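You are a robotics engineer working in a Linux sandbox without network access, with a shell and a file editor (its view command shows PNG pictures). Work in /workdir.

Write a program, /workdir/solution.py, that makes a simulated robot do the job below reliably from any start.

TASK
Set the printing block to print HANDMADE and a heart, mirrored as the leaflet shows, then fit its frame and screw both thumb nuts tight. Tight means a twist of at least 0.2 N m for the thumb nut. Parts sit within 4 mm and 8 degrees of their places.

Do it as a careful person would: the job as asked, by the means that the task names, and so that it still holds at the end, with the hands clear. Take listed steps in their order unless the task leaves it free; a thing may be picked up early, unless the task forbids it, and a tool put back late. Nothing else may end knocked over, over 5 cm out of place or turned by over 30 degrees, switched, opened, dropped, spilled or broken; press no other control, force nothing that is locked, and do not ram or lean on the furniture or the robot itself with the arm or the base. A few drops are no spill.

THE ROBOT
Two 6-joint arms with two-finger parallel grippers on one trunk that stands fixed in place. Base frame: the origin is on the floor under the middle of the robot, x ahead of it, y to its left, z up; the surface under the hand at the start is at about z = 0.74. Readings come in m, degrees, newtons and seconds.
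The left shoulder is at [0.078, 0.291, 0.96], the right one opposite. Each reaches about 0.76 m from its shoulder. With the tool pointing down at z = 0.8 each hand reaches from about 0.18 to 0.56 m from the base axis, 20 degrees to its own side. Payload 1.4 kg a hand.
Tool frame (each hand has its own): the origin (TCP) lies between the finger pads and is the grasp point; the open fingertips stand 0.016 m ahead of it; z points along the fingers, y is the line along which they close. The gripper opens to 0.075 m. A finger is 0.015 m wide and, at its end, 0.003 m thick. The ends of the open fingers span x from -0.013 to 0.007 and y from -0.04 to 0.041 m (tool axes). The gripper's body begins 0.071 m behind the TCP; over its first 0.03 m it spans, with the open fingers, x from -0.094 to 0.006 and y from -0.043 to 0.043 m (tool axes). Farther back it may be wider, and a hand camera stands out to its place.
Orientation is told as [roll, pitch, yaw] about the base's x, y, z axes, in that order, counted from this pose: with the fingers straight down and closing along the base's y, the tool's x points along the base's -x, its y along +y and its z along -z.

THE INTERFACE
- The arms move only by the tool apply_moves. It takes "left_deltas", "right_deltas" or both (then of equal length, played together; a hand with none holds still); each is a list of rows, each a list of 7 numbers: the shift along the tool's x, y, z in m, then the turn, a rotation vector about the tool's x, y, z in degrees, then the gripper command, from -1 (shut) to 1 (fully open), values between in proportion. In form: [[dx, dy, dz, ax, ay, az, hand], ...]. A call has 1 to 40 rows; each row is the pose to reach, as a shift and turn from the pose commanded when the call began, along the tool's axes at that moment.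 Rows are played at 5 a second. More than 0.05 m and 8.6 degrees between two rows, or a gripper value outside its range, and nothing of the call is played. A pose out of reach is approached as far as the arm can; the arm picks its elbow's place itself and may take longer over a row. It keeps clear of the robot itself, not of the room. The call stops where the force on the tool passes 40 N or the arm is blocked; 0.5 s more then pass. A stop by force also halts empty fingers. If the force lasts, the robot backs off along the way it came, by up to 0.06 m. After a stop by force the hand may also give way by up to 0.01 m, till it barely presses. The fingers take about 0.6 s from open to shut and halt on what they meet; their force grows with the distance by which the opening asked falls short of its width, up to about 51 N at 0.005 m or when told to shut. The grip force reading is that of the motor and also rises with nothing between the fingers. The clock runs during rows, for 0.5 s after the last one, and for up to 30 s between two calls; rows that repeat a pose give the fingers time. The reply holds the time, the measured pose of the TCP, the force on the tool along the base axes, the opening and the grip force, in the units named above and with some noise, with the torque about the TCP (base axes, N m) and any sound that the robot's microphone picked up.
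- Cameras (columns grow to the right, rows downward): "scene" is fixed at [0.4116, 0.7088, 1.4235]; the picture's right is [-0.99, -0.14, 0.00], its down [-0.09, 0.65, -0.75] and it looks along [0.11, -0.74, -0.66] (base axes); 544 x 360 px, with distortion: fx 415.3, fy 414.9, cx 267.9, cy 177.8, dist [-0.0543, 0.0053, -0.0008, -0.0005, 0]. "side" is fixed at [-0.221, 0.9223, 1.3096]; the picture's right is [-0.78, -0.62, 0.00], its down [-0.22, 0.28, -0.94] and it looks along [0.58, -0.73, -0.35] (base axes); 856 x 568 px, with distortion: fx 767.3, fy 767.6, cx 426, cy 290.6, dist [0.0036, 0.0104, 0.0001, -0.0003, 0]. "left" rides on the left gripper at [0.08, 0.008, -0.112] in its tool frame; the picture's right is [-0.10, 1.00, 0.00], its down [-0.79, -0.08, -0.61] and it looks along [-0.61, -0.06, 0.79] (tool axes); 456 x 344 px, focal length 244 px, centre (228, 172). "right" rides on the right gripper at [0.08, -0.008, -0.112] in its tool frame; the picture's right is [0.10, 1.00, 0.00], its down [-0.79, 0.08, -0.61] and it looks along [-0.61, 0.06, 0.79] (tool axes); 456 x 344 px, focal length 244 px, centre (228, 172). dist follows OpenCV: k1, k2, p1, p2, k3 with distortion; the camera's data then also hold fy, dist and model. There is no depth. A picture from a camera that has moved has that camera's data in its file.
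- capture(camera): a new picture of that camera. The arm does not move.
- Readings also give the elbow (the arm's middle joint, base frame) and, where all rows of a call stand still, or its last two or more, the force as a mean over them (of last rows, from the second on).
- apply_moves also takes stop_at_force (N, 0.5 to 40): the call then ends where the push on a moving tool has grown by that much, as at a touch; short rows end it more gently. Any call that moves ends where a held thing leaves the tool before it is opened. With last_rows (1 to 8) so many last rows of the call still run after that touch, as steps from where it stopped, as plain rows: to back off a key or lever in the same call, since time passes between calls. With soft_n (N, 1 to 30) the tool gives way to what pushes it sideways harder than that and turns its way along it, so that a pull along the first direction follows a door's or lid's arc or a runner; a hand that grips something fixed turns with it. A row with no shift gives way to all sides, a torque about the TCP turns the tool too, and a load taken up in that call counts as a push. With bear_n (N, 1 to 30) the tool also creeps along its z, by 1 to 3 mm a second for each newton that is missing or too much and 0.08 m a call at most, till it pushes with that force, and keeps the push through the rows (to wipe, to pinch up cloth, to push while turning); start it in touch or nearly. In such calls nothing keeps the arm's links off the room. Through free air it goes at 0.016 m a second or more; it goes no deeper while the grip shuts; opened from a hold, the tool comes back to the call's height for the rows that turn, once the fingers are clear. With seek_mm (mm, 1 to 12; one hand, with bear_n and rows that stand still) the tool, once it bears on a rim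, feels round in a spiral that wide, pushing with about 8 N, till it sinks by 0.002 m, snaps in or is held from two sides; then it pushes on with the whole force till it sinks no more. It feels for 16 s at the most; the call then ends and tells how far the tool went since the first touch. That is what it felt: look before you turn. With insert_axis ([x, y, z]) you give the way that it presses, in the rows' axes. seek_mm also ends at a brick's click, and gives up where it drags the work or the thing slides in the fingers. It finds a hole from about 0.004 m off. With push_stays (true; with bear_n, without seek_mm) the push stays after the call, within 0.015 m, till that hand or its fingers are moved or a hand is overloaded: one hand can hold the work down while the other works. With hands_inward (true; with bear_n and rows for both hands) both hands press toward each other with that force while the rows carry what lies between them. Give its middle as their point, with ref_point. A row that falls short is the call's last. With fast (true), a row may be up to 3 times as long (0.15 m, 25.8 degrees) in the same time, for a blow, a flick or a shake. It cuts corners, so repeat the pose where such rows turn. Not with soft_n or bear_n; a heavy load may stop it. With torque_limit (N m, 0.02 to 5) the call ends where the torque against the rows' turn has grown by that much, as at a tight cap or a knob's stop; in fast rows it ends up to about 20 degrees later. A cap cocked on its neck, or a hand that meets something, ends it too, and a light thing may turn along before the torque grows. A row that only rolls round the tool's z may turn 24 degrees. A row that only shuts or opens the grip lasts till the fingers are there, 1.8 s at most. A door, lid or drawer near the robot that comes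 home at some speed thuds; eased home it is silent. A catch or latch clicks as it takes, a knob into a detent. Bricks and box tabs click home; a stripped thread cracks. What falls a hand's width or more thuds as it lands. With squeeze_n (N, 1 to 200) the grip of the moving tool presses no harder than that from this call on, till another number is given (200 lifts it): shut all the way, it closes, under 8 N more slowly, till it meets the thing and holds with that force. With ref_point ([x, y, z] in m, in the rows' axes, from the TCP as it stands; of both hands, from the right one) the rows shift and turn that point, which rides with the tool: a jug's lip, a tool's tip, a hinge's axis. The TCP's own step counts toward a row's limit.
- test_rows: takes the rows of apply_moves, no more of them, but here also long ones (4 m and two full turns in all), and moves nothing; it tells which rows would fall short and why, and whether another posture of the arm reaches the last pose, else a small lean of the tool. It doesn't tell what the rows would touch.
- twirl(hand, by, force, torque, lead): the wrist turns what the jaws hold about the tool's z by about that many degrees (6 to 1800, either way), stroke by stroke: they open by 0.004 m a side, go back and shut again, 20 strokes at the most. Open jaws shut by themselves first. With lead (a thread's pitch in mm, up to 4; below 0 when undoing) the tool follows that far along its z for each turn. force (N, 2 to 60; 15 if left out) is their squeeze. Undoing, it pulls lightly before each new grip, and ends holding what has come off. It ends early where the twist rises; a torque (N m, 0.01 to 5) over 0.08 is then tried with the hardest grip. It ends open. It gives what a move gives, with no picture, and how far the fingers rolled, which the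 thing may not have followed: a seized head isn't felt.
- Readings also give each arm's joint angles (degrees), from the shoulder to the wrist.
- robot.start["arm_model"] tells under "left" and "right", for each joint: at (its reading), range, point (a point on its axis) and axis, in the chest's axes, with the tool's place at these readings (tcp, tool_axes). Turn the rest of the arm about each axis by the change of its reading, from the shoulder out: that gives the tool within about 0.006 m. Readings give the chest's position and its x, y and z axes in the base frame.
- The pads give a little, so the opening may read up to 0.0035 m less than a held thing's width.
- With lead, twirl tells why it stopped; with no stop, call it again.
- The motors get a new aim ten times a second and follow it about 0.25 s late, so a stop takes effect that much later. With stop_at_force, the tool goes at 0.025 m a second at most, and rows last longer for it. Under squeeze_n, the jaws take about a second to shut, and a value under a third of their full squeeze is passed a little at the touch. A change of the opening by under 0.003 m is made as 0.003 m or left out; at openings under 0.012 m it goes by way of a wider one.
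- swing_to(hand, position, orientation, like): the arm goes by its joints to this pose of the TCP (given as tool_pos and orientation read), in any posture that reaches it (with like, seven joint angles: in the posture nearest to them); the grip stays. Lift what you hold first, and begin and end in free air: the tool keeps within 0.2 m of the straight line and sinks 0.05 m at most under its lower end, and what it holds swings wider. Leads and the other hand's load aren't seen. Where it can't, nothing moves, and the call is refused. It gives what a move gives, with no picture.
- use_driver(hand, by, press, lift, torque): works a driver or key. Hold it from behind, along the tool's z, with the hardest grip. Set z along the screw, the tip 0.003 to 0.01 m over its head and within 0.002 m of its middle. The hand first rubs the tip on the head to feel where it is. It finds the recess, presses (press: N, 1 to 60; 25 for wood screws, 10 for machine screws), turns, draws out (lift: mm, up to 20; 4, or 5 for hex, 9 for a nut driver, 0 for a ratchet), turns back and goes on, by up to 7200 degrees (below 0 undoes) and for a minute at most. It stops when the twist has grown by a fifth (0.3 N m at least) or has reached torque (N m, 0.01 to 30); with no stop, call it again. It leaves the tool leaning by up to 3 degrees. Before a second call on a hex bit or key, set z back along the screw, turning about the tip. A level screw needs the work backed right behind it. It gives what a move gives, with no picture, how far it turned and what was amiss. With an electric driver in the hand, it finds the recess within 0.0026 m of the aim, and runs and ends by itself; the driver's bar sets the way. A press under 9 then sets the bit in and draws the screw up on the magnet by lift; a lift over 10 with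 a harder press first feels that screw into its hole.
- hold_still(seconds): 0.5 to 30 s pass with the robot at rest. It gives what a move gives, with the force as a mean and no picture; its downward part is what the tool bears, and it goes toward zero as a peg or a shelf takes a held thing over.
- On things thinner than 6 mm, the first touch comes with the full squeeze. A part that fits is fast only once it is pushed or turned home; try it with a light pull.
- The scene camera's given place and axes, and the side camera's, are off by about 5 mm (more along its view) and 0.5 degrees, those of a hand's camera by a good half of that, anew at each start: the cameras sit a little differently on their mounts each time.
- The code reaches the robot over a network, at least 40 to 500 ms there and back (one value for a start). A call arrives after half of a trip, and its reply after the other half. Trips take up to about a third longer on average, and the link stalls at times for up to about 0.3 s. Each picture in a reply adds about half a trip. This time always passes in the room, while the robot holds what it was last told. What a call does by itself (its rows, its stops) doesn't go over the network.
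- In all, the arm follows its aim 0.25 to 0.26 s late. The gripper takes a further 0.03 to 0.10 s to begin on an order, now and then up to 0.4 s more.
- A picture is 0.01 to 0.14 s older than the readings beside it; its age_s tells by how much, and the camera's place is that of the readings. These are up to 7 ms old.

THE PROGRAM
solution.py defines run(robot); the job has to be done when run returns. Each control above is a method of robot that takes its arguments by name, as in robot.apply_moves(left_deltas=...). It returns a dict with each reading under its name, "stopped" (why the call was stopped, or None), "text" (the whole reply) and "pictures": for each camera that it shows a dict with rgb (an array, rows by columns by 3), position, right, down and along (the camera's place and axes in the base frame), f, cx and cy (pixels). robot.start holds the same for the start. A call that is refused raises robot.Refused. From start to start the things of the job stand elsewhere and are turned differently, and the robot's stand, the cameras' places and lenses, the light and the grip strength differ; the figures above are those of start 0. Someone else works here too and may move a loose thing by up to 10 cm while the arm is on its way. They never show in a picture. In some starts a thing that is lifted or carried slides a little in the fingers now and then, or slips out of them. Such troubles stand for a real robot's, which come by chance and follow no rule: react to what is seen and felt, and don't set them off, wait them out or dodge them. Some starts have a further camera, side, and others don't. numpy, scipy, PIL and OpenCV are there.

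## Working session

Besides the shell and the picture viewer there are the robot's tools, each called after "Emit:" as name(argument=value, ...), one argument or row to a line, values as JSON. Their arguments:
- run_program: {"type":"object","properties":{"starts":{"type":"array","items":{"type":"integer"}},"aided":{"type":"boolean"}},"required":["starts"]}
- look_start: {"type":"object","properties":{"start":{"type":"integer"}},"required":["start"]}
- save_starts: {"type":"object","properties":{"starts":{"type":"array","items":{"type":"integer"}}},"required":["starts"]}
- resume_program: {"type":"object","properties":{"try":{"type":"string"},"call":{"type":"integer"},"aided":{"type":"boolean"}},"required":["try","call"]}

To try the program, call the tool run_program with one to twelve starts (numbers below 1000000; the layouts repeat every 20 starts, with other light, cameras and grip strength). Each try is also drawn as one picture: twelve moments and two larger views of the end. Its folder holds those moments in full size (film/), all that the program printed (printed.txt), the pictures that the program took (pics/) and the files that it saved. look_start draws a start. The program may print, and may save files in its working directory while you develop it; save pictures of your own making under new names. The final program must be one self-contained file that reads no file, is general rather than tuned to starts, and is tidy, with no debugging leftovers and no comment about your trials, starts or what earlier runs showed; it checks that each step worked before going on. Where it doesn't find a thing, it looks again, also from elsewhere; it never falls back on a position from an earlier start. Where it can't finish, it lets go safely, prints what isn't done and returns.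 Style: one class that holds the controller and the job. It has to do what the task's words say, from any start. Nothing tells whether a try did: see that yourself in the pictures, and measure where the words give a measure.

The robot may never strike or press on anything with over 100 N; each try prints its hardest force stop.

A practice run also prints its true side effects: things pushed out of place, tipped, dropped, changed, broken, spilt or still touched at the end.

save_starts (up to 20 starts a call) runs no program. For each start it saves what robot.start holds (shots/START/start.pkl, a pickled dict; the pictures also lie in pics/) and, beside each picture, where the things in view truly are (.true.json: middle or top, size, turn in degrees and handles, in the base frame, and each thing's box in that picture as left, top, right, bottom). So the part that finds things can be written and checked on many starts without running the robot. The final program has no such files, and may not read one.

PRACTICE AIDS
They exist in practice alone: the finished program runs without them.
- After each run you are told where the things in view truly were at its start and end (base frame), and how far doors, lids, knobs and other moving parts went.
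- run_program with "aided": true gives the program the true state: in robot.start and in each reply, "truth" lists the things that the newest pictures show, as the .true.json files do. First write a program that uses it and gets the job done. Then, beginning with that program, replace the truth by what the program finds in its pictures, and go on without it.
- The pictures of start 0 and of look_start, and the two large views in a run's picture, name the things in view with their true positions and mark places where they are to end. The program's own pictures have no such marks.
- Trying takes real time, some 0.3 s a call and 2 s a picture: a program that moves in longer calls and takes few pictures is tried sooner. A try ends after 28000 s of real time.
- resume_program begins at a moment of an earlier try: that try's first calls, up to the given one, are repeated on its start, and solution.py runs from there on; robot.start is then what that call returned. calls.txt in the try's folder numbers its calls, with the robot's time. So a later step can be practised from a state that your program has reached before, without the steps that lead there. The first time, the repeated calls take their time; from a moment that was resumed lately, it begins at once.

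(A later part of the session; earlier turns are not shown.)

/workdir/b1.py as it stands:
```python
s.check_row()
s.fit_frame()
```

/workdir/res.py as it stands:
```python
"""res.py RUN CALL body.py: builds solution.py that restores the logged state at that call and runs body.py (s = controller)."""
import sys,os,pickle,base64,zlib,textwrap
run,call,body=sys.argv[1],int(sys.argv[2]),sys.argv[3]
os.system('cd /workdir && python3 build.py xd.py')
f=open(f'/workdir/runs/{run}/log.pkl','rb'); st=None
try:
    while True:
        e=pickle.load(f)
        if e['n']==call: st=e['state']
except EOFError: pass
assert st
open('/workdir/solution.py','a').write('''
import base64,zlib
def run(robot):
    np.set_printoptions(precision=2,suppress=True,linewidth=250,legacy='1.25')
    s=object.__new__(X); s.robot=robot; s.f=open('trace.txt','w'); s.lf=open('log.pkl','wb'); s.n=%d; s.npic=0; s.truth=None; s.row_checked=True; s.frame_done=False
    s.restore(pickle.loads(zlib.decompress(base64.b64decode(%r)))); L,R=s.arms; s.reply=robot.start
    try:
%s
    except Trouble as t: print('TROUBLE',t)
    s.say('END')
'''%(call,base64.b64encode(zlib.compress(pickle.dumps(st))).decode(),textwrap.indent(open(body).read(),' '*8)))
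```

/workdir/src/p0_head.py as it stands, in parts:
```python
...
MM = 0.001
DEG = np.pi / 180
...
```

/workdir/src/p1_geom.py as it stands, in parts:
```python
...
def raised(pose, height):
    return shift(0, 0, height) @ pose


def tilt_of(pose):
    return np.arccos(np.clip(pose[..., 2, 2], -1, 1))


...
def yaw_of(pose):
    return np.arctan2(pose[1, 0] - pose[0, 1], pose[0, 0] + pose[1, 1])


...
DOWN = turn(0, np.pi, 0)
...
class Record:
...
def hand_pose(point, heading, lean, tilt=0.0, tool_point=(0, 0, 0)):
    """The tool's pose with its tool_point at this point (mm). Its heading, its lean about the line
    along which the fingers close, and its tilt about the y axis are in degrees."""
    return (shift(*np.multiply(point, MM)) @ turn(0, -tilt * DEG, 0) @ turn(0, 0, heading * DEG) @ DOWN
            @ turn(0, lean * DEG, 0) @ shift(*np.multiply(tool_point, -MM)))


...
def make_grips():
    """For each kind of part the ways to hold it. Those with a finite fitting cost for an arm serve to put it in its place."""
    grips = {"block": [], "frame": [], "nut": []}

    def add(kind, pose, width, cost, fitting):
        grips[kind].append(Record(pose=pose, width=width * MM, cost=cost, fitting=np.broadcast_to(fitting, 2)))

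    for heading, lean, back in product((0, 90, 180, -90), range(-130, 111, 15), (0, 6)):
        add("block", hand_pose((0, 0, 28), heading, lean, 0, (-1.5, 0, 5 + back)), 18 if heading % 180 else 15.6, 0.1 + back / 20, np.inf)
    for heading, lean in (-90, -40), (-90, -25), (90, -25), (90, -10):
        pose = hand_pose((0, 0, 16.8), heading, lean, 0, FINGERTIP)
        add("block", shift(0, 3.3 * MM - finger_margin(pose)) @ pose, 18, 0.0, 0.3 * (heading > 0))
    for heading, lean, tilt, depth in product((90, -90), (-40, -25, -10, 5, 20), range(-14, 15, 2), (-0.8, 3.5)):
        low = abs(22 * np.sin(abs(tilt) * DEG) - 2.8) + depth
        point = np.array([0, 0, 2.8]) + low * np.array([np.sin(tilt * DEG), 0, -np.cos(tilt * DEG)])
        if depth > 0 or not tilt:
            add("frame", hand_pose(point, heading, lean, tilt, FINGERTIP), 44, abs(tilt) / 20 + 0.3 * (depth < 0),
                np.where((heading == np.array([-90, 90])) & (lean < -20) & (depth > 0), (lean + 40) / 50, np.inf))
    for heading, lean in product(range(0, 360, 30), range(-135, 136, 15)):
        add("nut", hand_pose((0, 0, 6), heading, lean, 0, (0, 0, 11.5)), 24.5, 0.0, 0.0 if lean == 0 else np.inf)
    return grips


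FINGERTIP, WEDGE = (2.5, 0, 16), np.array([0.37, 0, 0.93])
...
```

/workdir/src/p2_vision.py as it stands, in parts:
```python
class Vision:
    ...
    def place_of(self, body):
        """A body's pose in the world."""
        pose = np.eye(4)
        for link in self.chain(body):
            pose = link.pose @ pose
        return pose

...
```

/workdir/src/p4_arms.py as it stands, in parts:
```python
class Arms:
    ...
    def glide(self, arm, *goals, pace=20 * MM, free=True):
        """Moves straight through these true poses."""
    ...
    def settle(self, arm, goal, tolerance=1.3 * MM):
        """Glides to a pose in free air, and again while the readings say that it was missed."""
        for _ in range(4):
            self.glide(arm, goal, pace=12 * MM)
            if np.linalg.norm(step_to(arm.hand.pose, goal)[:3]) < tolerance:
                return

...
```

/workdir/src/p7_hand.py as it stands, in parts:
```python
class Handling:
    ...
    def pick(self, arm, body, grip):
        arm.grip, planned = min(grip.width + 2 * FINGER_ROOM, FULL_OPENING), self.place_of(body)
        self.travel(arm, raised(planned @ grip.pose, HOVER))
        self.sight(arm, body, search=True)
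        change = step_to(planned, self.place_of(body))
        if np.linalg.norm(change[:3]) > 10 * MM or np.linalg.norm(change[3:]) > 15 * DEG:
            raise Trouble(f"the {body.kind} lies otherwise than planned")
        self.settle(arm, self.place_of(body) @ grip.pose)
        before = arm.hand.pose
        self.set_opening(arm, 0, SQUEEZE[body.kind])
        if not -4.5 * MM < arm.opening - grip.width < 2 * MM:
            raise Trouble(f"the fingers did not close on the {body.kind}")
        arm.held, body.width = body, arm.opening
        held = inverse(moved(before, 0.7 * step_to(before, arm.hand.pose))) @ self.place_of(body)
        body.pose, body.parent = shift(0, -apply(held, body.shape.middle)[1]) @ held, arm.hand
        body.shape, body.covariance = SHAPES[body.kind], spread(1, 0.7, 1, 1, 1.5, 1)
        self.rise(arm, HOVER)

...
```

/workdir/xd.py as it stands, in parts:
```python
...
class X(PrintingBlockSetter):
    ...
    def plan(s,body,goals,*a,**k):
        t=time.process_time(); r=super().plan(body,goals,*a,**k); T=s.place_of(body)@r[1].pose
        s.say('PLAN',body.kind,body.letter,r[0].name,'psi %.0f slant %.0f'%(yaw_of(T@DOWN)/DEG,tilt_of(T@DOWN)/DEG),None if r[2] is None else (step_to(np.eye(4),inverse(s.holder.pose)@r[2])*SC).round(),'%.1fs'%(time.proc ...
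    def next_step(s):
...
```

View /workdir/tmp/o.png

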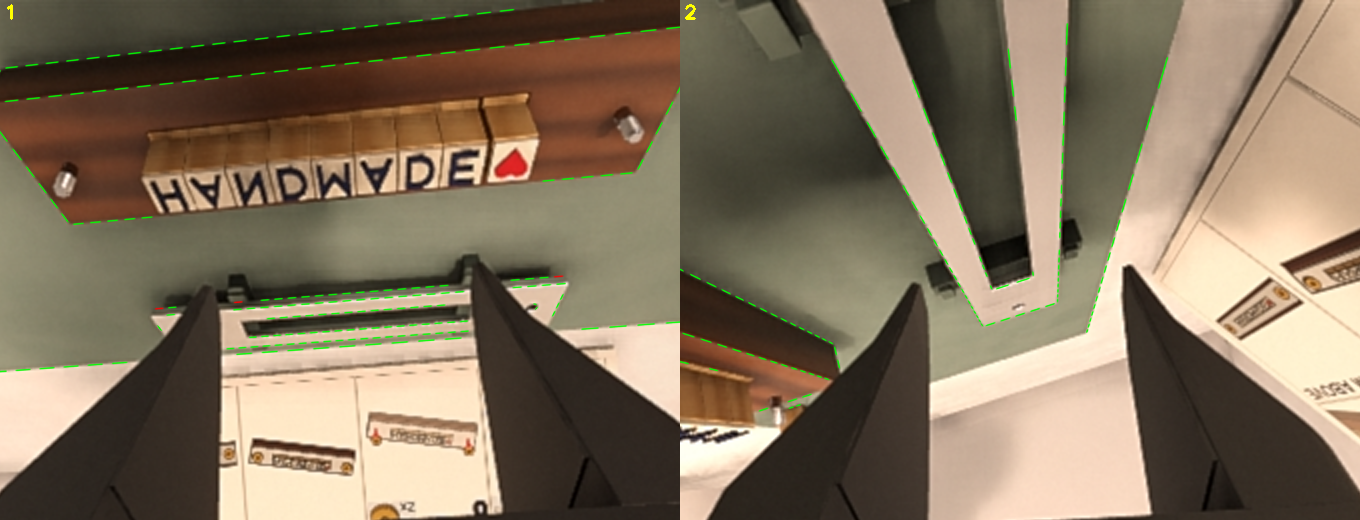

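```bash
cd /workdir && python3 - <<'E'
p='src/p1_geom.py'; s=open(p).read()
old=s[s.index("    for heading, lean, tilt, depth in product("):s.index("    for heading, lean in product(range(0, 360, 30)")]
new='''    for heading, lean, tilt, depth in product((90, -90), (-40, -25, -5, 15), range(-16, 17, 2), (-0.8, 2, 3.5, 5, 7)):
        low = abs(22 * np.sin(abs(tilt) * DEG) - 2.8) + depth
        point = np.array([0, 0, 2.8]) + low * np.array([np.sin(tilt * DEG), 0, -np.cos(tilt * DEG)])
        if depth > 0 or not tilt:
            add("frame", hand_pose(point, heading, lean, tilt, FINGERTIP), 44, abs(tilt) / 15 + (7 - depth) / 5,
                np.where((heading == np.array([-90, 90])) & (lean < -20), (lean + 40) / 50, np.inf))
'''
s=s.replace(old,new)
open(p,'w').write(s)
p='src/p7_hand.py'; s=open(p).read()
s=s.replace('''        self.settle(arm, self.place_of(body) @ grip.pose)
''','''        goal = self.place_of(body) @ grip.pose
        self.settle(arm, goal, 2.5 * MM if body.kind == "frame" else 1.3 * MM)
        if body.kind == "frame":
            self.glide(arm, raised(goal, -3 * MM), free=False)
''')
open(p,'w').write(s)
s=open('xd.py').read()
s=s.replace("'psi %.0f slant %.0f'%(yaw_of(T@DOWN)/DEG,tilt_of(T@DOWN)/DEG)","'psi %.0f slant %.0f tilt %.0f cost %.2f'%(yaw_of(T@DOWN)/DEG,tilt_of(T@DOWN)/DEG,np.arcsin(T[2,1])/DEG,r[1].cost)")
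open('xd.py','w').write(s)
E
python3 res.py 013_start1 258 b1.py
```

```text
(no output)
```

Emit:
resume_program(
  try="013_start1",
  call=258,
  aided=true,
)

```text
start 1: the program ran to its end; ended at 606 s after 18 calls; force stops 0; side effects: type frame is still touched; picture: runs/015_start1/film.png
truly, at the start (base frame, m): type holder middle [0.492, 0.023, 0.768], turned -90.0 degrees; letter h block middle [0.572, -0.161, 0.766], turned -84.0 degrees; letter a block middle [0.501, 0.268, 0.766], turned -88.0 degrees; letter n block middle [0.571, 0.209, 0.766], turned -93.0 degrees; letter d block middle [0.431, 0.208, 0.766], turned -86.0 degrees; letter m block middle [0.502, -0.162, 0.766], turned -94.0 degrees; letter a block middle [0.502, -0.222, 0.766], turned -87.0 degrees; letter d block middle [0.572, -0.221, 0.766], turned 87.0 degrees; letter e block middle [0.432, -0.162, 0.766], turned 93.0 degrees; heart block middle [0.501, 0.208, 0.766], turned 90.0 degrees; locking frame middle [0.627, 0.024, 0.763], turned -90.0 degrees; thumb nut middle [0.418, 0.067, 0.754], turned -90.0 degrees; thumb nut middle [0.419, -0.021, 0.754], turned -90.0 degrees; letter k block middle [0.432, -0.222, 0.766], turned -90.0 degrees; letter t block middle [0.431, 0.268, 0.766], turned -96.0 degrees; letter l block middle [0.571, 0.269, 0.766], turned -85.0 degrees
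truly, at the end (base frame, m): type holder middle [0.492, 0.023, 0.768], turned -90.0 degrees; letter h block middle [0.491, -0.041, 0.778], turned -90.0 degrees; letter a block middle [0.491, -0.026, 0.778], turned -90.0 degrees; letter n block middle [0.491, -0.01, 0.778], turned -90.0 degrees; letter d block middle [0.491, 0.006, 0.778], turned -90.0 degrees; letter m block middle [0.491, 0.022, 0.778], turned -90.0 degrees; letter a block middle [0.491, 0.038, 0.778], turned -90.0 degrees; letter d block middle [0.491, 0.053, 0.778], turned -90.0 degrees; letter e block middle [0.491, 0.069, 0.778], turned -90.0 degrees; heart block middle [0.491, 0.087, 0.778], turned -90.0 degrees; locking frame middle [0.493, 0.022, 0.796], turned -90.0 degrees; thumb nut middle [0.418, 0.067, 0.754], turned -90.0 degrees; thumb nut middle [0.408, -0.027, 0.754], turned -65.0 degrees; printing project board middle [0.537, 0.023, 0.751], turned -90.0 degrees; letter k block middle [0.432, -0.222, 0.766], turned -90.0 degrees; letter t block middle [0.431, 0.268, 0.766], turned -96.0 degrees
```

```bash
cd /workdir && cut -c1-230 runs/015_start1/trace.txt | tail -n +4
```

```text
260 PLAN frame None left psi -95 slant 42 tilt 14 cost 1.63 None 0.3s
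261   move l 26 t574 miss [-1.3 -0.8 -5.1  0.3  0.2  0.3] open 57.8 F [ 9. -3. -1.]  
262 look 2 l True 131 1.0 inn [ 0.4 -0.4 -0.8  0.1  0.1  0.1] 0.4s  
263   move l 6 t577 miss [ 0.1  0.2  0.9 -0.  -0.2 -0.1] open 57.8 F [-10.   4.   1.]  
264   move l 2 t578 miss [-1.5  0.7  0.1 -0.   0.1 -0.1] open 57.8 F [ 3. -1.  1.]  
265   move l 2 t580 miss [-0.1  1.  -0.1 -0.2 -0.2 -0.1] open 43.2 F [-12.   4.   2.]  
266   move l 6 t582 miss [ 0.1  0.4  1.4 -0.1  0.2 -0.2] open 43.2 F [-5.  2. -4.]  
267   move l 12 t585 miss [-3.8  4.2 -4.1  0.6  0.9  0.6] open 43.2 F [1. 0. 2.]  
268 look 3 l True 151 0.78 inn [ 0.  -0.9 -0.4  0.1 -0.   0. ] 0.1s ('held', 72, 0.79, array([ 0.8, -0. ,  0.9,  0.5,  0.1, -0.5])) 
269   move l 5 t587 miss [-1.3  0.1 -3.3  0.5  0.9  0.3] open 43.2 F [-1.  1.  2.]  
270   move l 2 t588 miss [-1.7  1.5 -3.6  0.4  0.4  0.3] open 43.2 F [ 2. -2.  0.]  
271   move l 2 t590 miss [ 0.3  0.4 -1.4  0.1  0.1  0.3] open 43.2 F [-0.  1. -4.]  
272   move r 25 t595 miss [ 1.6 -1.5 -1.8 -0.2 -0.1 -0.2] open 74.6 F [-7. -1.  1.]  
273 look 4 r True 49 0.8 inn [ 0.6  0.4  0.3 -0.1 -0.1  0. ] 0.0s  
273 WATCH [ -4.1   0.1  54.    0.1 -22.    0.2] -> [ -4.3  -0.   53.8   0.2 -22.    0.2] 14 0.79 ('true', array([-5.  ,  1.01, 56.  ]), 22, -90.0)
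274   move l 40 t604 miss [ 1.9 -2.1  4.4 -0.4 -0.7 -0.4] open 43.2 F [-6.  2.  0.]  
275   move l 2 t606 miss [ 1.2 -1.9  4.1 -0.4 -0.7 -0.2] open 43.2 F [-5.  2. -0.]  
276 look 5 r True 48 0.88 inn [-0.2  0.1 -0.1  0.  -0.  -0. ] 0.0s  
276 WATCH [ 1.3 -2.  45.6 -0.4 -0.7 -0.2] -> [ 1.3 -1.6 44.8  0.  -0.7 -0.1] 15 0.87 ('true', array([ 1., -1., 48.]), 1, -90.0)
276 END
```

```bash
cd /workdir && ls && wc -l src/*.py
```

```text
an.py
b1.py
build.py
crop.py
dev.py
ex2.py
ex3.py
exlib.py
fake.py
kin.py
mont.py
pics
res.py
runs
shots
solution.py
src
src_v1
start0
t1.py
t10.py
t11.py
t12.py
t2.py
t3.py
t4.py
t5.py
t6.py
t7.py
t8.py
t9.py
tmp
x1.py
x2.py
x3.py
xd.py
   19 src/p0_head.py
  299 src/p1_geom.py
  178 src/p2_vision.py
  151 src/p3_search.py
  199 src/p4_arms.py
  192 src/p5_look.py
  119 src/p6_plan.py
   65 src/p7_hand.py
  206 src/p8_job.py
 1428 total
```

```bash
cd /workdir && cat src/p1_geom.py
```

```text
# Materials and how they look beside the board: log brightness, log(red / green), log(green / blue).
TABLE, BOARD, WALNUT, BEECH, PAD, METAL, BRASS, STEEL, FINGER, HOLE, CRADLE, NAVY, RED = range(13)
LOOKS = np.array([[0.55, 0.10, -0.09], [0.0, 0.0, 0.0], [-0.55, 0.45, 0.14], [-0.2, 0.32, 0.32], [0.5, 0.13, -0.02],
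                  [0.55, 0.10, -0.09], [-0.15, 0.31, 0.68], [0.25, 0.12, -0.08], [-0.65, 0.11, -0.08],
                  [-1.3, 0.15, 0.1], [-0.85, 0.0, 0.0], [-0.8, 0.05, -0.45], [-0.2, 1.3, -0.1]])
LOOK_WIDTHS = np.array([0.4, 0.06, 0.08])
MAIN_MATERIAL = {"board": BOARD, "holder": WALNUT, "frame": METAL, "block": BEECH, "nut": BRASS}
CRADLE_TOP, SLOT_FLOOR, HOLDER_TOP = 12 * MM, 12 * MM, 24 * MM
ALSO_SHOWS = {BOARD: [CRADLE], CRADLE: [BOARD], PAD: [TABLE, NAVY, RED], METAL: [PAD], TABLE: [PAD, FINGER]}

# The raised type as seen from above with its top up: strokes in mm, to the right and up.
GLYPHS = {"H": [[(-4.1, -7), (-4.1, 7)], [(4.1, -7), (4.1, 7)], [(-4, 0), (4, 0)]],
          "A": [[(-4.8, -7), (0, 6.7), (4.8, -7)], [(-3, -2.4), (3, -2.4)]],
          "N": [[(-4, 6.7), (-4, -6.7), (4, 6.7), (4, -6.7)]],
          "D": [[(4, 6.2), (0, 6.2), (-3.3, 4), (-4.4, 0), (-3.3, -4), (0, -6.2), (4, -6.2), (4, 6.2)]],
          "M": [[(-5, -7), (-5, 6.7), (0, -2), (5, 6.7), (5, -7)]],
          "E": [[(-4.4, 6.2), (3.7, 6.2), (3.7, -6.2), (-4.4, -6.2)], [(3.7, 0), (-3, 0)]],
          "K": [[(4, 7), (4, -7)], [(-4, 6.3), (2, 0.5), (-4, -6.5)]],
          "L": [[(4, 7), (4, -6.2), (-4.4, -6.2)]],
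          "T": [[(-5.3, 6.2), (5.3, 6.2)], [(0, 6.2), (0, -7)]],
          "heart": [[(0, -5.2), (-5.2, 1.6), (-4.6, 4), (-2.6, 4.7), (0, 3.6), (2.6, 4.7), (4.6, 4), (5.2, 1.6), (0, -5.2)]]}
SAME_UPSIDE_DOWN = "H", "N"

G = dict(hx=29.85, hy=128, hz=24, sx=12.6, sy=73, sz=11.8, ty=110, tr=3, tz=39,
         fx=12, fy=7.75, fz=12, f0=0.6, mx=8.9, my=7.75, mz=31.7, px=8.6, py=7.55, pz=33.8,
         ax=21.85, ay=126, az=5.6, wx=9.8, wy=73.6, orr=3.6, nr=12.2, nz=12, n0=4, nh=3.4,
         bx=148.8, by=319.2, bz=8)


def shift(x=0.0, y=0.0, z=0.0):
    pose = np.eye(4)
    pose[:3, 3] = x, y, z
    return pose


def turn(x=0.0, y=0.0, z=0.0):
    pose = np.eye(4)
    pose[:3, :3] = cv2.Rodrigues(np.array([x, y, z], float))[0]
    return pose


def inverse(pose):
    result = np.eye(4)
    result[:3, :3] = pose[:3, :3].T
    result[:3, 3] = -pose[:3, :3].T @ pose[:3, 3]
    return result


def moved(pose, step):
    """The pose shifted, and turned about its own origin, by six numbers in the parent's axes."""
    result = turn(*step[3:]) @ pose
    result[:3, 3] = pose[:3, 3] + step[:3]
    return result


def step_to(pose, goal):
    """The six numbers that move one pose to another."""
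    return np.r_[goal[:3, 3] - pose[:3, 3], Rotation.from_matrix(goal[:3, :3] @ pose[:3, :3].T).as_rotvec()]


def apply(pose, points):
    return np.asarray(points) @ pose[:3, :3].T + pose[:3, 3]


def raised(pose, height):
    return shift(0, 0, height) @ pose


def tilt_of(pose):
    return np.arccos(np.clip(pose[..., 2, 2], -1, 1))


def eased(count):
    """So many shares of a way, up to 1, that begin and end gently."""
    shares = np.linspace(0, 1, count + 1)[1:]
    return shares * shares * (3 - 2 * shares)


def yaw_of(pose):
    return np.arctan2(pose[1, 0] - pose[0, 1], pose[0, 0] + pose[1, 1])


def wrap(angle):
    return (angle + np.pi) % (2 * np.pi) - np.pi


def spread(x, y, z, roll, pitch, yaw):
    """A covariance from spreads in mm and degrees."""
    return np.diag(np.square([x * MM, y * MM, z * MM, roll * DEG, pitch * DEG, yaw * DEG]) + 1e-12)


def grid(*axes):
    return np.stack(np.meshgrid(*axes), -1).reshape(-1, len(axes))


DOWN = turn(0, np.pi, 0)
BOARD_HEIGHT, FULL_OPENING = 0.748, 0.075
LEAST_BEND = 12 * DEG
FRICTION = np.array([0.06, 0.32, 0.12, 0.45, 0.55, 0.5]) * DEG
BACKLASH = np.array([0.125, 0.065, 0, 0, 0.025, 0.03]) * DEG
HAND_WEIGHT_AT = np.array([-0.04, 0, -0.11, 1])

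# An arm's errors: joint offsets, joint flex per N m, its base, its camera's mount, and play that changes as it moves.
OFFSETS, FLEX, BASE, MOUNT, PLAY = (slice(k, k + 6) for k in range(0, 30, 6))
ERROR_SPREADS = np.r_[np.array([1, 1.5, 1.5, 2.5, 2, 2]) * DEG, np.array([0.1, 0.3, 0.5, 1.5, 2, 1]) * DEG,
                      [8 * MM] * 3, [0.5 * DEG] * 3, [1 * MM] * 3, [0.3 * DEG] * 3, [0.9 * MM] * 3, [0.25 * DEG] * 3]
FADING = np.array([15, 15, 25, 30, 30, 60]) * DEG


class Trouble(Exception):
    """A step did not go as planned."""


class Record:
    """A bundle of named values."""

    def __init__(self, **values):
        self.__dict__.update(values)


def box(x0, x1, y0, y1, z0, z1):
    return grid([x0, x1], [y0, y1], [z0, z1]).astype(float)


def ring(x, y, radius, z, count=16):
    angles = np.arange(count) * 2 * np.pi / count
    return np.c_[x + radius * np.cos(angles), y + radius * np.sin(angles), np.full(count, z)]


def drum(x, y, radius, z0, z1):
    return np.vstack([ring(x, y, radius, z0), ring(x, y, radius, z1)])


def corners(half_x, half_y, z):
    return np.array([[-half_x, -half_y, z], [half_x, -half_y, z], [half_x, half_y, z], [-half_x, half_y, z]], float)


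def loop(points):
    return list(zip(points, np.roll(points, -1, axis=0)))


def oblong(half_x, half_y, z):
    return loop(corners(half_x, half_y, z))


def circle(x, y, radius, z, count=16):
    return loop(ring(x, y, radius / np.cos(np.pi / count), z, count))


def posts(half_x, half_y, z0, z1):
    return list(zip(corners(half_x, half_y, z0), corners(half_x, half_y, z1)))


def walls(outer_x, outer_y, inner_x, inner_y, z0, z1):
    return [box(-outer_x, -inner_x, -outer_y, outer_y, z0, z1), box(inner_x, outer_x, -outer_y, outer_y, z0, z1),
            box(-outer_x, outer_x, -outer_y, -inner_y, z0, z1), box(-outer_x, outer_x, inner_y, outer_y, z0, z1)]


def make_shape(solids, edges=(), piece=8.0):
    """A rigid shape from convex solids (corners in mm, material) and the edges that show on it."""
    parts, faces = [], {}
    for points, material in solids:
        planes = np.unique(ConvexHull(points * MM).equations.round(7), axis=0)
        flat = len(planes) == 6 and material not in (PAD, FINGER)
        keys = [(material, *plane.round(5)) if flat else (material, material == BRASS and abs(plane[2]) > 0.99)
                for plane in planes]
        parts.append(Record(planes=planes, material=material, corners=points * MM,
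                            faces=np.array([faces.setdefault(key, len(faces)) for key in keys])))
    pieces = []
    for start, end in edges:
        cuts = np.linspace(start, end, max(1, round(np.linalg.norm(end - start) / piece)) + 1)
        pieces += zip(cuts[:-1], cuts[1:])
    points = np.vstack([part.corners for part in parts])
    low, high = points.min(0), points.max(0)
    return Record(parts=parts, pieces=np.array(pieces).reshape(-1, 2, 3) * MM, corners=points,
                  middle=(low + high) / 2, radius=np.linalg.norm(high - low) / 2)


def make_shapes(g):
    g = Record(**g)
    shapes = {}
    shapes["board"] = make_shape([(box(-g.bx, g.bx, -g.by, g.by, -0.01, 0), BOARD)], oblong(g.bx, g.by, 0), 20)
    shapes["cradle"] = make_shape([(box(-32, 32, y - 5, y + 5, 0, 11.9), CRADLE) for y in (-70, 70)])
    shapes["holder"] = make_shape(
        [(b, WALNUT) for b in walls(g.hx, g.hy, g.sx, g.sy, 0, g.hz) + [box(-g.hx, g.hx, -g.hy, g.hy, 0, g.sz)]]
        + [(drum(0, y, g.tr, g.hz, g.tz), STEEL) for y in (-g.ty, g.ty)],
        oblong(g.hx, g.hy, g.hz) + oblong(g.hx, g.hy, 0) + posts(g.hx, g.hy, 0, g.hz)
        + oblong(g.sx, g.sy, g.hz) + oblong(g.sx, g.sy, g.sz), 8.3)
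    shapes["block"] = make_shape(
        [(box(-g.fx, g.fx, -g.fy, g.fy, g.f0, g.fz), BEECH), (box(-10, 10, -6, 6, 0, g.f0), BEECH), (box(-g.mx, g.mx, -g.my, g.my, g.fz, g.mz), BEECH),
         (box(-g.px, g.px, -g.py, g.py, g.mz, g.pz), PAD), (box(-7, 7, -5.5, 5.5, g.pz, 36), PAD)],
        oblong(g.fx, g.fy, g.f0) + oblong(g.fx, g.fy, g.fz) + posts(g.fx, g.fy, g.f0, g.fz)
        + posts(g.mx, g.my, g.fz, g.mz) + oblong(g.px, g.py, g.mz) + oblong(g.px, g.py, g.pz), 5.7)
    shapes["type"] = Record(**{**vars(shapes["block"]), "pieces": np.zeros((0, 2, 3))})
    shapes["frame"] = make_shape(
        [(b, METAL) for b in walls(g.ax, g.ay, g.wx, g.wy, 0, g.az)]
        + [(drum(0, y, g.orr, g.az - 1, g.az + 0.01), HOLE) for y in (-g.ty, g.ty)],
        oblong(g.ax, g.ay, g.az) + oblong(g.ax, g.ay, 0) + oblong(g.wx, g.wy, g.az)
        + circle(0, g.ty, g.orr, g.az, 8) + circle(0, -g.ty, g.orr, g.az, 8), 8.3)
    shapes["nut"] = make_shape(
        [(drum(0, 0, g.nr, g.n0, g.nz), BRASS), (drum(0, 0, 7, 0, g.n0), BRASS), (drum(0, 0, g.nh, -0.01, g.nz + 0.01), HOLE)],
        circle(0, 0, g.nr, g.nz) + circle(0, 0, g.nr, g.n0) + circle(0, 0, g.nh, g.nz, 8))
    return shapes


SHAPES = make_shapes(G)

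# A finger in slices along the tool's z (mm): z, front x, back x, thickness at the front and at the back.
FINGER_SLICES = np.array([[16, 4, 1, 2, 2], [13, 6, -2, 2.3, 2], [10, 6, -6, 2.6, 2], [5, 6, -10, 3.3, 2],
                          [0, 6, -13, 4.0, 2], [-12, 6, -24.5, 6.2, 3], [-23.5, 6, -35, 9.6, 5],
                          [-52.6, 6, -62, 21.7, 16], [-72, 6, -80, 25, 22]])


@lru_cache(maxsize=None)
def hand_shape(opening_mm, outlined=False):
    """The fingers at this opening, the palm and the camera, in the tool frame."""
    solids = [(box(-94, 8, -64, 64, -110, -60), FINGER), (box(83, 105, -18, 18, -135, -112), FINGER), (box(-85, 0, -45, 45, -220, -110), FINGER)]
    edges = []
    for side in (-1, 1):
        slices = [(np.array([[front, 0, z], [front, thick, z], [back, thin, z], [back, 0, z]]) + [0, opening_mm / 2, 0]) * [1, side, 1]
                  for z, front, back, thick, thin in FINGER_SLICES]
        solids += [(np.vstack(pair), FINGER) for pair in zip(slices[:-1], slices[1:])]
        edges += [(a[k], b[k]) for a, b in zip(slices[1:6], slices[2:7]) for k in (1, 3)]
    return make_shape(solids, edges if outlined else (), 4.0)


@lru_cache(maxsize=None)
def glyph_image(letter):
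    """The letter's ink over the pad, at 2 pixels a mm."""
    image = np.zeros((128, 112), np.float32)
    strokes = [np.round(np.array(stroke) * [8, -8] + [55.5, 63.5]).astype(np.int32) for stroke in GLYPHS[letter]]
    cv2.polylines(image, strokes, False, 1.0, 18)
    if letter == "heart":
        cv2.fillPoly(image, strokes, 1.0)
    return cv2.GaussianBlur(cv2.resize(image, (28, 32), interpolation=cv2.INTER_AREA), (0, 0), 1.0)



@lru_cache(maxsize=None)
def skin(shape):
    """Points all over a shape, for telling how near it comes to others."""
    points = []
    for part in shape.parts:
        for start, end in combinations(part.corners, 2):
            points.append(np.linspace(start, end, int(np.linalg.norm(end - start) / (6 * MM)) + 2))
    points = np.vstack([shape.corners] + points)
    return points[np.unique((points / (3 * MM)).round(), axis=0, return_index=True)[1]]


def hand_pose(point, heading, lean, tilt=0.0, tool_point=(0, 0, 0)):
    """The tool's pose with its tool_point at this point (mm). Its heading, its lean about the line
    along which the fingers close, and its tilt about the y axis are in degrees."""
    return (shift(*np.multiply(point, MM)) @ turn(0, -tilt * DEG, 0) @ turn(0, 0, heading * DEG) @ DOWN
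            @ turn(0, lean * DEG, 0) @ shift(*np.multiply(tool_point, -MM)))


def finger_margin(grip):
    """How far the fingers stay from the side of a block that faces the row set before it."""
    points = apply(grip, skin(hand_shape(18)))
    return points[points[:, 2] < 35 * MM, 1].min() + 7.8 * MM


def make_grips():
    """For each kind of part the ways to hold it. Those with a finite fitting cost for an arm serve to put it in its place."""
    grips = {"block": [], "frame": [], "nut": []}

    def add(kind, pose, width, cost, fitting):
        grips[kind].append(Record(pose=pose, width=width * MM, cost=cost, fitting=np.broadcast_to(fitting, 2)))

    for heading, lean, back in product((0, 90, 180, -90), range(-130, 111, 15), (0, 6)):
        add("block", hand_pose((0, 0, 28), heading, lean, 0, (-1.5, 0, 5 + back)), 18 if heading % 180 else 15.6, 0.1 + back / 20, np.inf)
    for heading, lean in (-90, -40), (-90, -25), (90, -25), (90, -10):
        pose = hand_pose((0, 0, 16.8), heading, lean, 0, FINGERTIP)
        add("block", shift(0, 3.3 * MM - finger_margin(pose)) @ pose, 18, 0.0, 0.3 * (heading > 0))
    for heading, lean, tilt, depth in product((90, -90), (-40, -25, -5, 15), range(-16, 17, 2), (-0.8, 2, 3.5, 5, 7)):
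        low = abs(22 * np.sin(abs(tilt) * DEG) - 2.8) + depth
        point = np.array([0, 0, 2.8]) + low * np.array([np.sin(tilt * DEG), 0, -np.cos(tilt * DEG)])
        if depth > 0 or not tilt:
            add("frame", hand_pose(point, heading, lean, tilt, FINGERTIP), 44, abs(tilt) / 15 + (7 - depth) / 5,
                np.where((heading == np.array([-90, 90])) & (lean < -20), (lean + 40) / 50, np.inf))
    for heading, lean in product(range(0, 360, 30), range(-135, 136, 15)):
        add("nut", hand_pose((0, 0, 6), heading, lean, 0, (0, 0, 11.5)), 24.5, 0.0, 0.0 if lean == 0 else np.inf)
    return grips


FINGERTIP, WEDGE = (2.5, 0, 16), np.array([0.37, 0, 0.93])
FINGER_ROOM, HOVER = 7 * MM, 35 * MM
GRIPS = make_grips()
SQUEEZE = {"block": 30, "frame": 45, "nut": 20}
UPRIGHT = (np.eye(4),)
RESTS = {"block": UPRIGHT + (turn(90 * DEG, 0, 0), turn(0, 98 * DEG, 0)), "nut": UPRIGHT + (turn(90 * DEG, 0, 0),),
         "frame": UPRIGHT, "holder": UPRIGHT}

# The type from the robot's right to its left, tops away from the robot, and the places in the holder.
TYPE = "H", "A", "N", "D", "M", "A", "D", "E", "heart"
BLOCK_WIDTH = 15.6 * MM
PLACES = [shift(0, (k - 4) * 16 * MM, SLOT_FLOOR) for k in range(len(TYPE))]
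```

```bash
cd /workdir && cat src/p8_job.py
```

```text
class Job:
    # ------------------------------------------------------------------ searching

    def survey(self):
        """Looks over the whole board, each half with the hand on that side."""
        for arm in self.arms:
            arm.grip = FULL_OPENING
            for x, y, z, lean in (-60, 120, 130, 0), (0, 215, 110, 0), (70, 215, 90, -20):
                self.travel(arm, self.board.pose @ hand_pose((x - 45, y * arm.side, z), 0, lean))
                self.look(arm, search=True)

    def viewpoint(self, arm, points, distance, headings=range(-90, 91, 30), busy=None):
        """The cost and the pose of this arm's best view of one of these points from this far, clear of a busy hand."""
        poses = np.array([shift(*point) @ hand_pose((0, 0, 0), heading, lean, 0, (10, 0, distance / MM))
                          for point, heading, lean in product(points, headings, (20, 10, 0, -10, -20, -35))])
        costs = self.strain(arm, poses, 0.01) + 2 * poses[:, 2, :3] @ (-0.33, 0, 0.94) + 0.1 * poses[:, 0, 0] + 0.3 * arm.parked
        if busy:
            gaps = self.hand_gaps(poses, busy)
            costs += np.where(gaps > 25 * MM, np.exp(-gaps / (30 * MM)), np.inf)
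        return costs.min(), poses[np.argmin(costs)]

    def inspect(self, point, distance, headings=range(-90, 91, 30)):
        """Looks at a point from about this far above it, with the arm and posture that suit best."""
        (cost, pose), arm = min(((self.viewpoint(arm, [point], distance, headings), arm) for arm in self.arms), key=lambda entry: entry[0][0])
        if np.isfinite(cost):
            arm.grip = FULL_OPENING
            self.travel(arm, pose)
            self.look(arm, search=True)

    def seek(self, find, name):
        """Looks from one place after another until find() gives something."""
        for body in list(self.bodies):
            if not find() and (body.lost or body.kind == "block" and not body.sureness):
                self.inspect(self.place_of(body)[:3, 3] * [1, 1, 0] + [0, 0, 30 * MM], 0.11 if body.lost else 0.06)
        if not find():
            self.survey()
        if not find():
            raise Trouble(f"the {name} is not found")
        return find()

    def sight_holder(self):
        if self.holder.lost or self.holder.agreement < 0.5:
            raise Trouble("the holder is not seen where it should be")

    # ------------------------------------------------------------------ the type

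    def block_in(self, number):
        """The right block, if it stands in the slot at about this place."""
        return next((block for block in self.of_kind("block") if block.parent is self.holder and block.letter == TYPE[number]
                     and abs(block.pose[1, 3] - PLACES[number][1, 3]) < 8 * MM), None)

    def loose_block(self, letter):
        seated = [self.block_in(number) for number in range(len(TYPE))]
        blocks = [block for block in self.of_kind("block") if block.letter == letter and block.sureness and block not in seated]
        return max(blocks, key=lambda block: (block.parent is self.holder, block.pose[1, 3]), default=None)

    def set_block(self, number):
        block = self.seek(lambda: self.loose_block(TYPE[number]), TYPE[number])
        arm = self.fetch(block, [self.holder.pose @ PLACES[number]])
        if arm:
            self.insert(arm, number)

    def insert(self, arm, number):
        """Pushes the row up from its open end, dips one edge of the foot into the slot,
        slides it to the wall, and lowers the block along that wall."""
        block, along = arm.held, {0: 1.5, len(TYPE) - 1: -1.6}.get(number, -0.4)
        before = self.block_in(number - 1) if number else None
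        beside = 4.5 + max(0.0, (before.pose - PLACES[number - 1])[1, 3] / MM - 1) if before else 0.0

        def tool(x, y, z, pitch=0.0):
            """The tool's pose with the block this far from the slot's mouth (mm), its near edge dipped by pitch (degrees)."""
            mouth = raised(PLACES[number], HOLDER_TOP - SLOT_FLOOR)
            return self.holder.pose @ mouth @ shift(x * MM, (y + along) * MM, z * MM) @ turn(0, -pitch * DEG, 0) @ inverse(block.pose)

        self.travel(arm, tool(2, beside, 38, 10))
        for _ in range(4):
            self.sight(arm, block)
            self.sight_holder()
            if number and finger_margin(inverse(block.pose)) < 0.7 * MM:
                raise Trouble("the fingers would catch the next block")
            self.settle(arm, tool(2.5, beside, 9, 15), 2 * MM)
            self.sight(arm, block)
            self.glide(arm, tool(3, 0, 6, 15), tool(3, 0, -0.3, 15), tool(-4, 0, -1.2, 15), tool(-4, 0, -3.2, 9), tool(-3, 0, -8, 4),
                       pace=4 * MM, free=False)
            if step_to(tool(0, 0, -8, 4), arm.hand.pose)[2] < 3.5 * MM:
                break
            self.glide(arm, tool(0, 1, 10, 4), pace=6 * MM, free=False)
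        else:
            raise Trouble("the block did not enter the slot")
        self.glide(arm, tool(0, 0, -12.7), pace=4 * MM, free=False)
        self.release(arm, shift(0, (inverse(self.holder.pose) @ self.place_of(block))[1, 3], SLOT_FLOOR), self.holder)
        block.shape, block.covariance = SHAPES["type"], None
        self.close_up_row(block)
        self.look(arm)
        self.close_up_row(block)

    def close_up_row(self, pusher):
        """Moves the blocks of the map's row as far as this one must have pushed them."""
        row = sorted((block for block in self.of_kind("block") if block.parent is self.holder), key=lambda block: block.pose[1, 3])
        middle = row.index(pusher)
        for side, blocks in (-1, row[middle::-1]), (1, row[middle:]):
            for inner, outer in zip(blocks, blocks[1:]):
                outer.pose = shift(0, side * max(side * outer.pose[1, 3], side * inner.pose[1, 3] + BLOCK_WIDTH), SLOT_FLOOR)

    def check_row(self):
        """Reads the row from the robot's side, where a block's height and its place along the slot show apart."""
        self.inspect(apply(self.holder.pose, (0, 0, 46 * MM)), 0.07, headings=(0,))
        self.row_checked = True

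    # ------------------------------------------------------------------ the frame

    def fit_frame(self):
        frame = self.seek(lambda: None if self.frame.lost else self.frame, "frame")
        frame.pose = frame.pose @ turn(0, 0, np.pi * (self.place_of(frame)[0, 0] < 0))
        arm = self.fetch(frame, [raised(self.holder.pose, HOLDER_TOP)], 14 * MM)
        if arm:
            self.lower_frame(arm)

    def lower_frame(self, arm):
        """Dips the near rail beside the stems, brings it up to them, and tips the window down over them."""
        frame = self.frame

        def tool(x, z, pitch=0.0):
            """The tool's pose with the near rail's inner edge this far from its seat (mm), dipped by pitch (degrees)."""
            edge = shift(-9.8 * MM)
            return self.holder.pose @ shift(x * MM, 0, HOLDER_TOP + z * MM) @ edge @ turn(0, -pitch * DEG, 0) @ inverse(frame.pose @ edge)

        self.travel(arm, tool(-4, 40, 15))
        self.sight(arm, frame)
        self.settle(arm, tool(-4, 27, 22), 2 * MM)
        helper = self.watch_end(arm)
        self.watch(helper, frame)
        self.glide(arm, tool(-4, 19, 22), tool(3.5, 19, 22), tool(3.5, 18.5, 10), tool(2.5, 17.5, 3), tool(0, 17.5), pace=4 * MM, free=False)
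        self.watch(helper, frame)
        self.frame_done = True

    def watch_end(self, arm):
        """Brings the other hand's camera to its end of the holder, and returns that arm."""
        helper = self.arms[arm is self.arms[0]]
        points = apply(self.holder.pose, [(0, helper.side * y * MM, 40 * MM) for y in (115, 135, 155)])
        cost, pose = self.viewpoint(helper, points, 0.06, busy=arm)
        if np.isinf(cost):
            raise Trouble("the other hand has no view of the holder")
        helper.grip = FULL_OPENING
        self.cross(helper, pose)
        return helper

    def watch(self, helper, body):
        """Measures with the helping hand's camera where a part in the other hand is."""
        body.covariance = spread(1.5, 1.5, 1, 0.5, 0.5, 0.4)
        self.sight(helper, body)
        self.sight_holder()

    # ------------------------------------------------------------------ the whole job

    def free_hands(self):
        """Gets each hand empty and clear after a step has gone wrong."""
        for arm in self.arms:
            if arm.held:
                self.rise(arm, HOVER)
                spots = [spot for spot in self.spots(arm.held) if np.isfinite(self.strain(arm, (spot @ inverse(arm.held.pose))[None])[0])]
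                self.put_down(arm, min(spots, key=lambda spot: np.linalg.norm(step_to(self.place_of(arm.held), spot) * [1, 1, 1, 0.1, 0.1, 0.1])))
            elif arm.hand.pose[2, 3] < 55 * MM:
                self.set_opening(arm, max(arm.opening + 2 * FINGER_ROOM, 30 * MM))
                self.rise(arm, HOVER)

    def next_step(self):
        if self.holder.lost:
            return "find the holder", lambda: self.seek(lambda: not self.holder.lost, "holder")
        for number in range(len(TYPE)):
            if not self.block_in(number):
                return f"set the {TYPE[number]} in place {number + 1}", lambda: self.set_block(number)
        if not self.row_checked:
            return "check the row", self.check_row
        if not self.frame_done:
            return "fit the frame", self.fit_frame
        return None

    def run(self):
        self.find_board(self.robot.start["pictures"]["scene"])
        self.survey()
        self.work()

    def work(self):
        troubles = 0
        while troubles < self.LIMIT and (step := self.next_step()):
            try:
                self.free_hands()
                step[1]()
            except Trouble as trouble:
                troubles += 1
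                self.report(step[0], trouble)

    def report(self, step, trouble):
        print(f"Could not {step} at this attempt: {trouble}.")

    LIMIT = 5

    def __init__(self, robot):
        self.robot, self.bodies = robot, []
        self.row_checked = self.frame_done = False
        self.arms = [self.make_arm(name) for name in ("left", "right")]


def run(robot):
    PrintingBlockSetter(robot).run()
```

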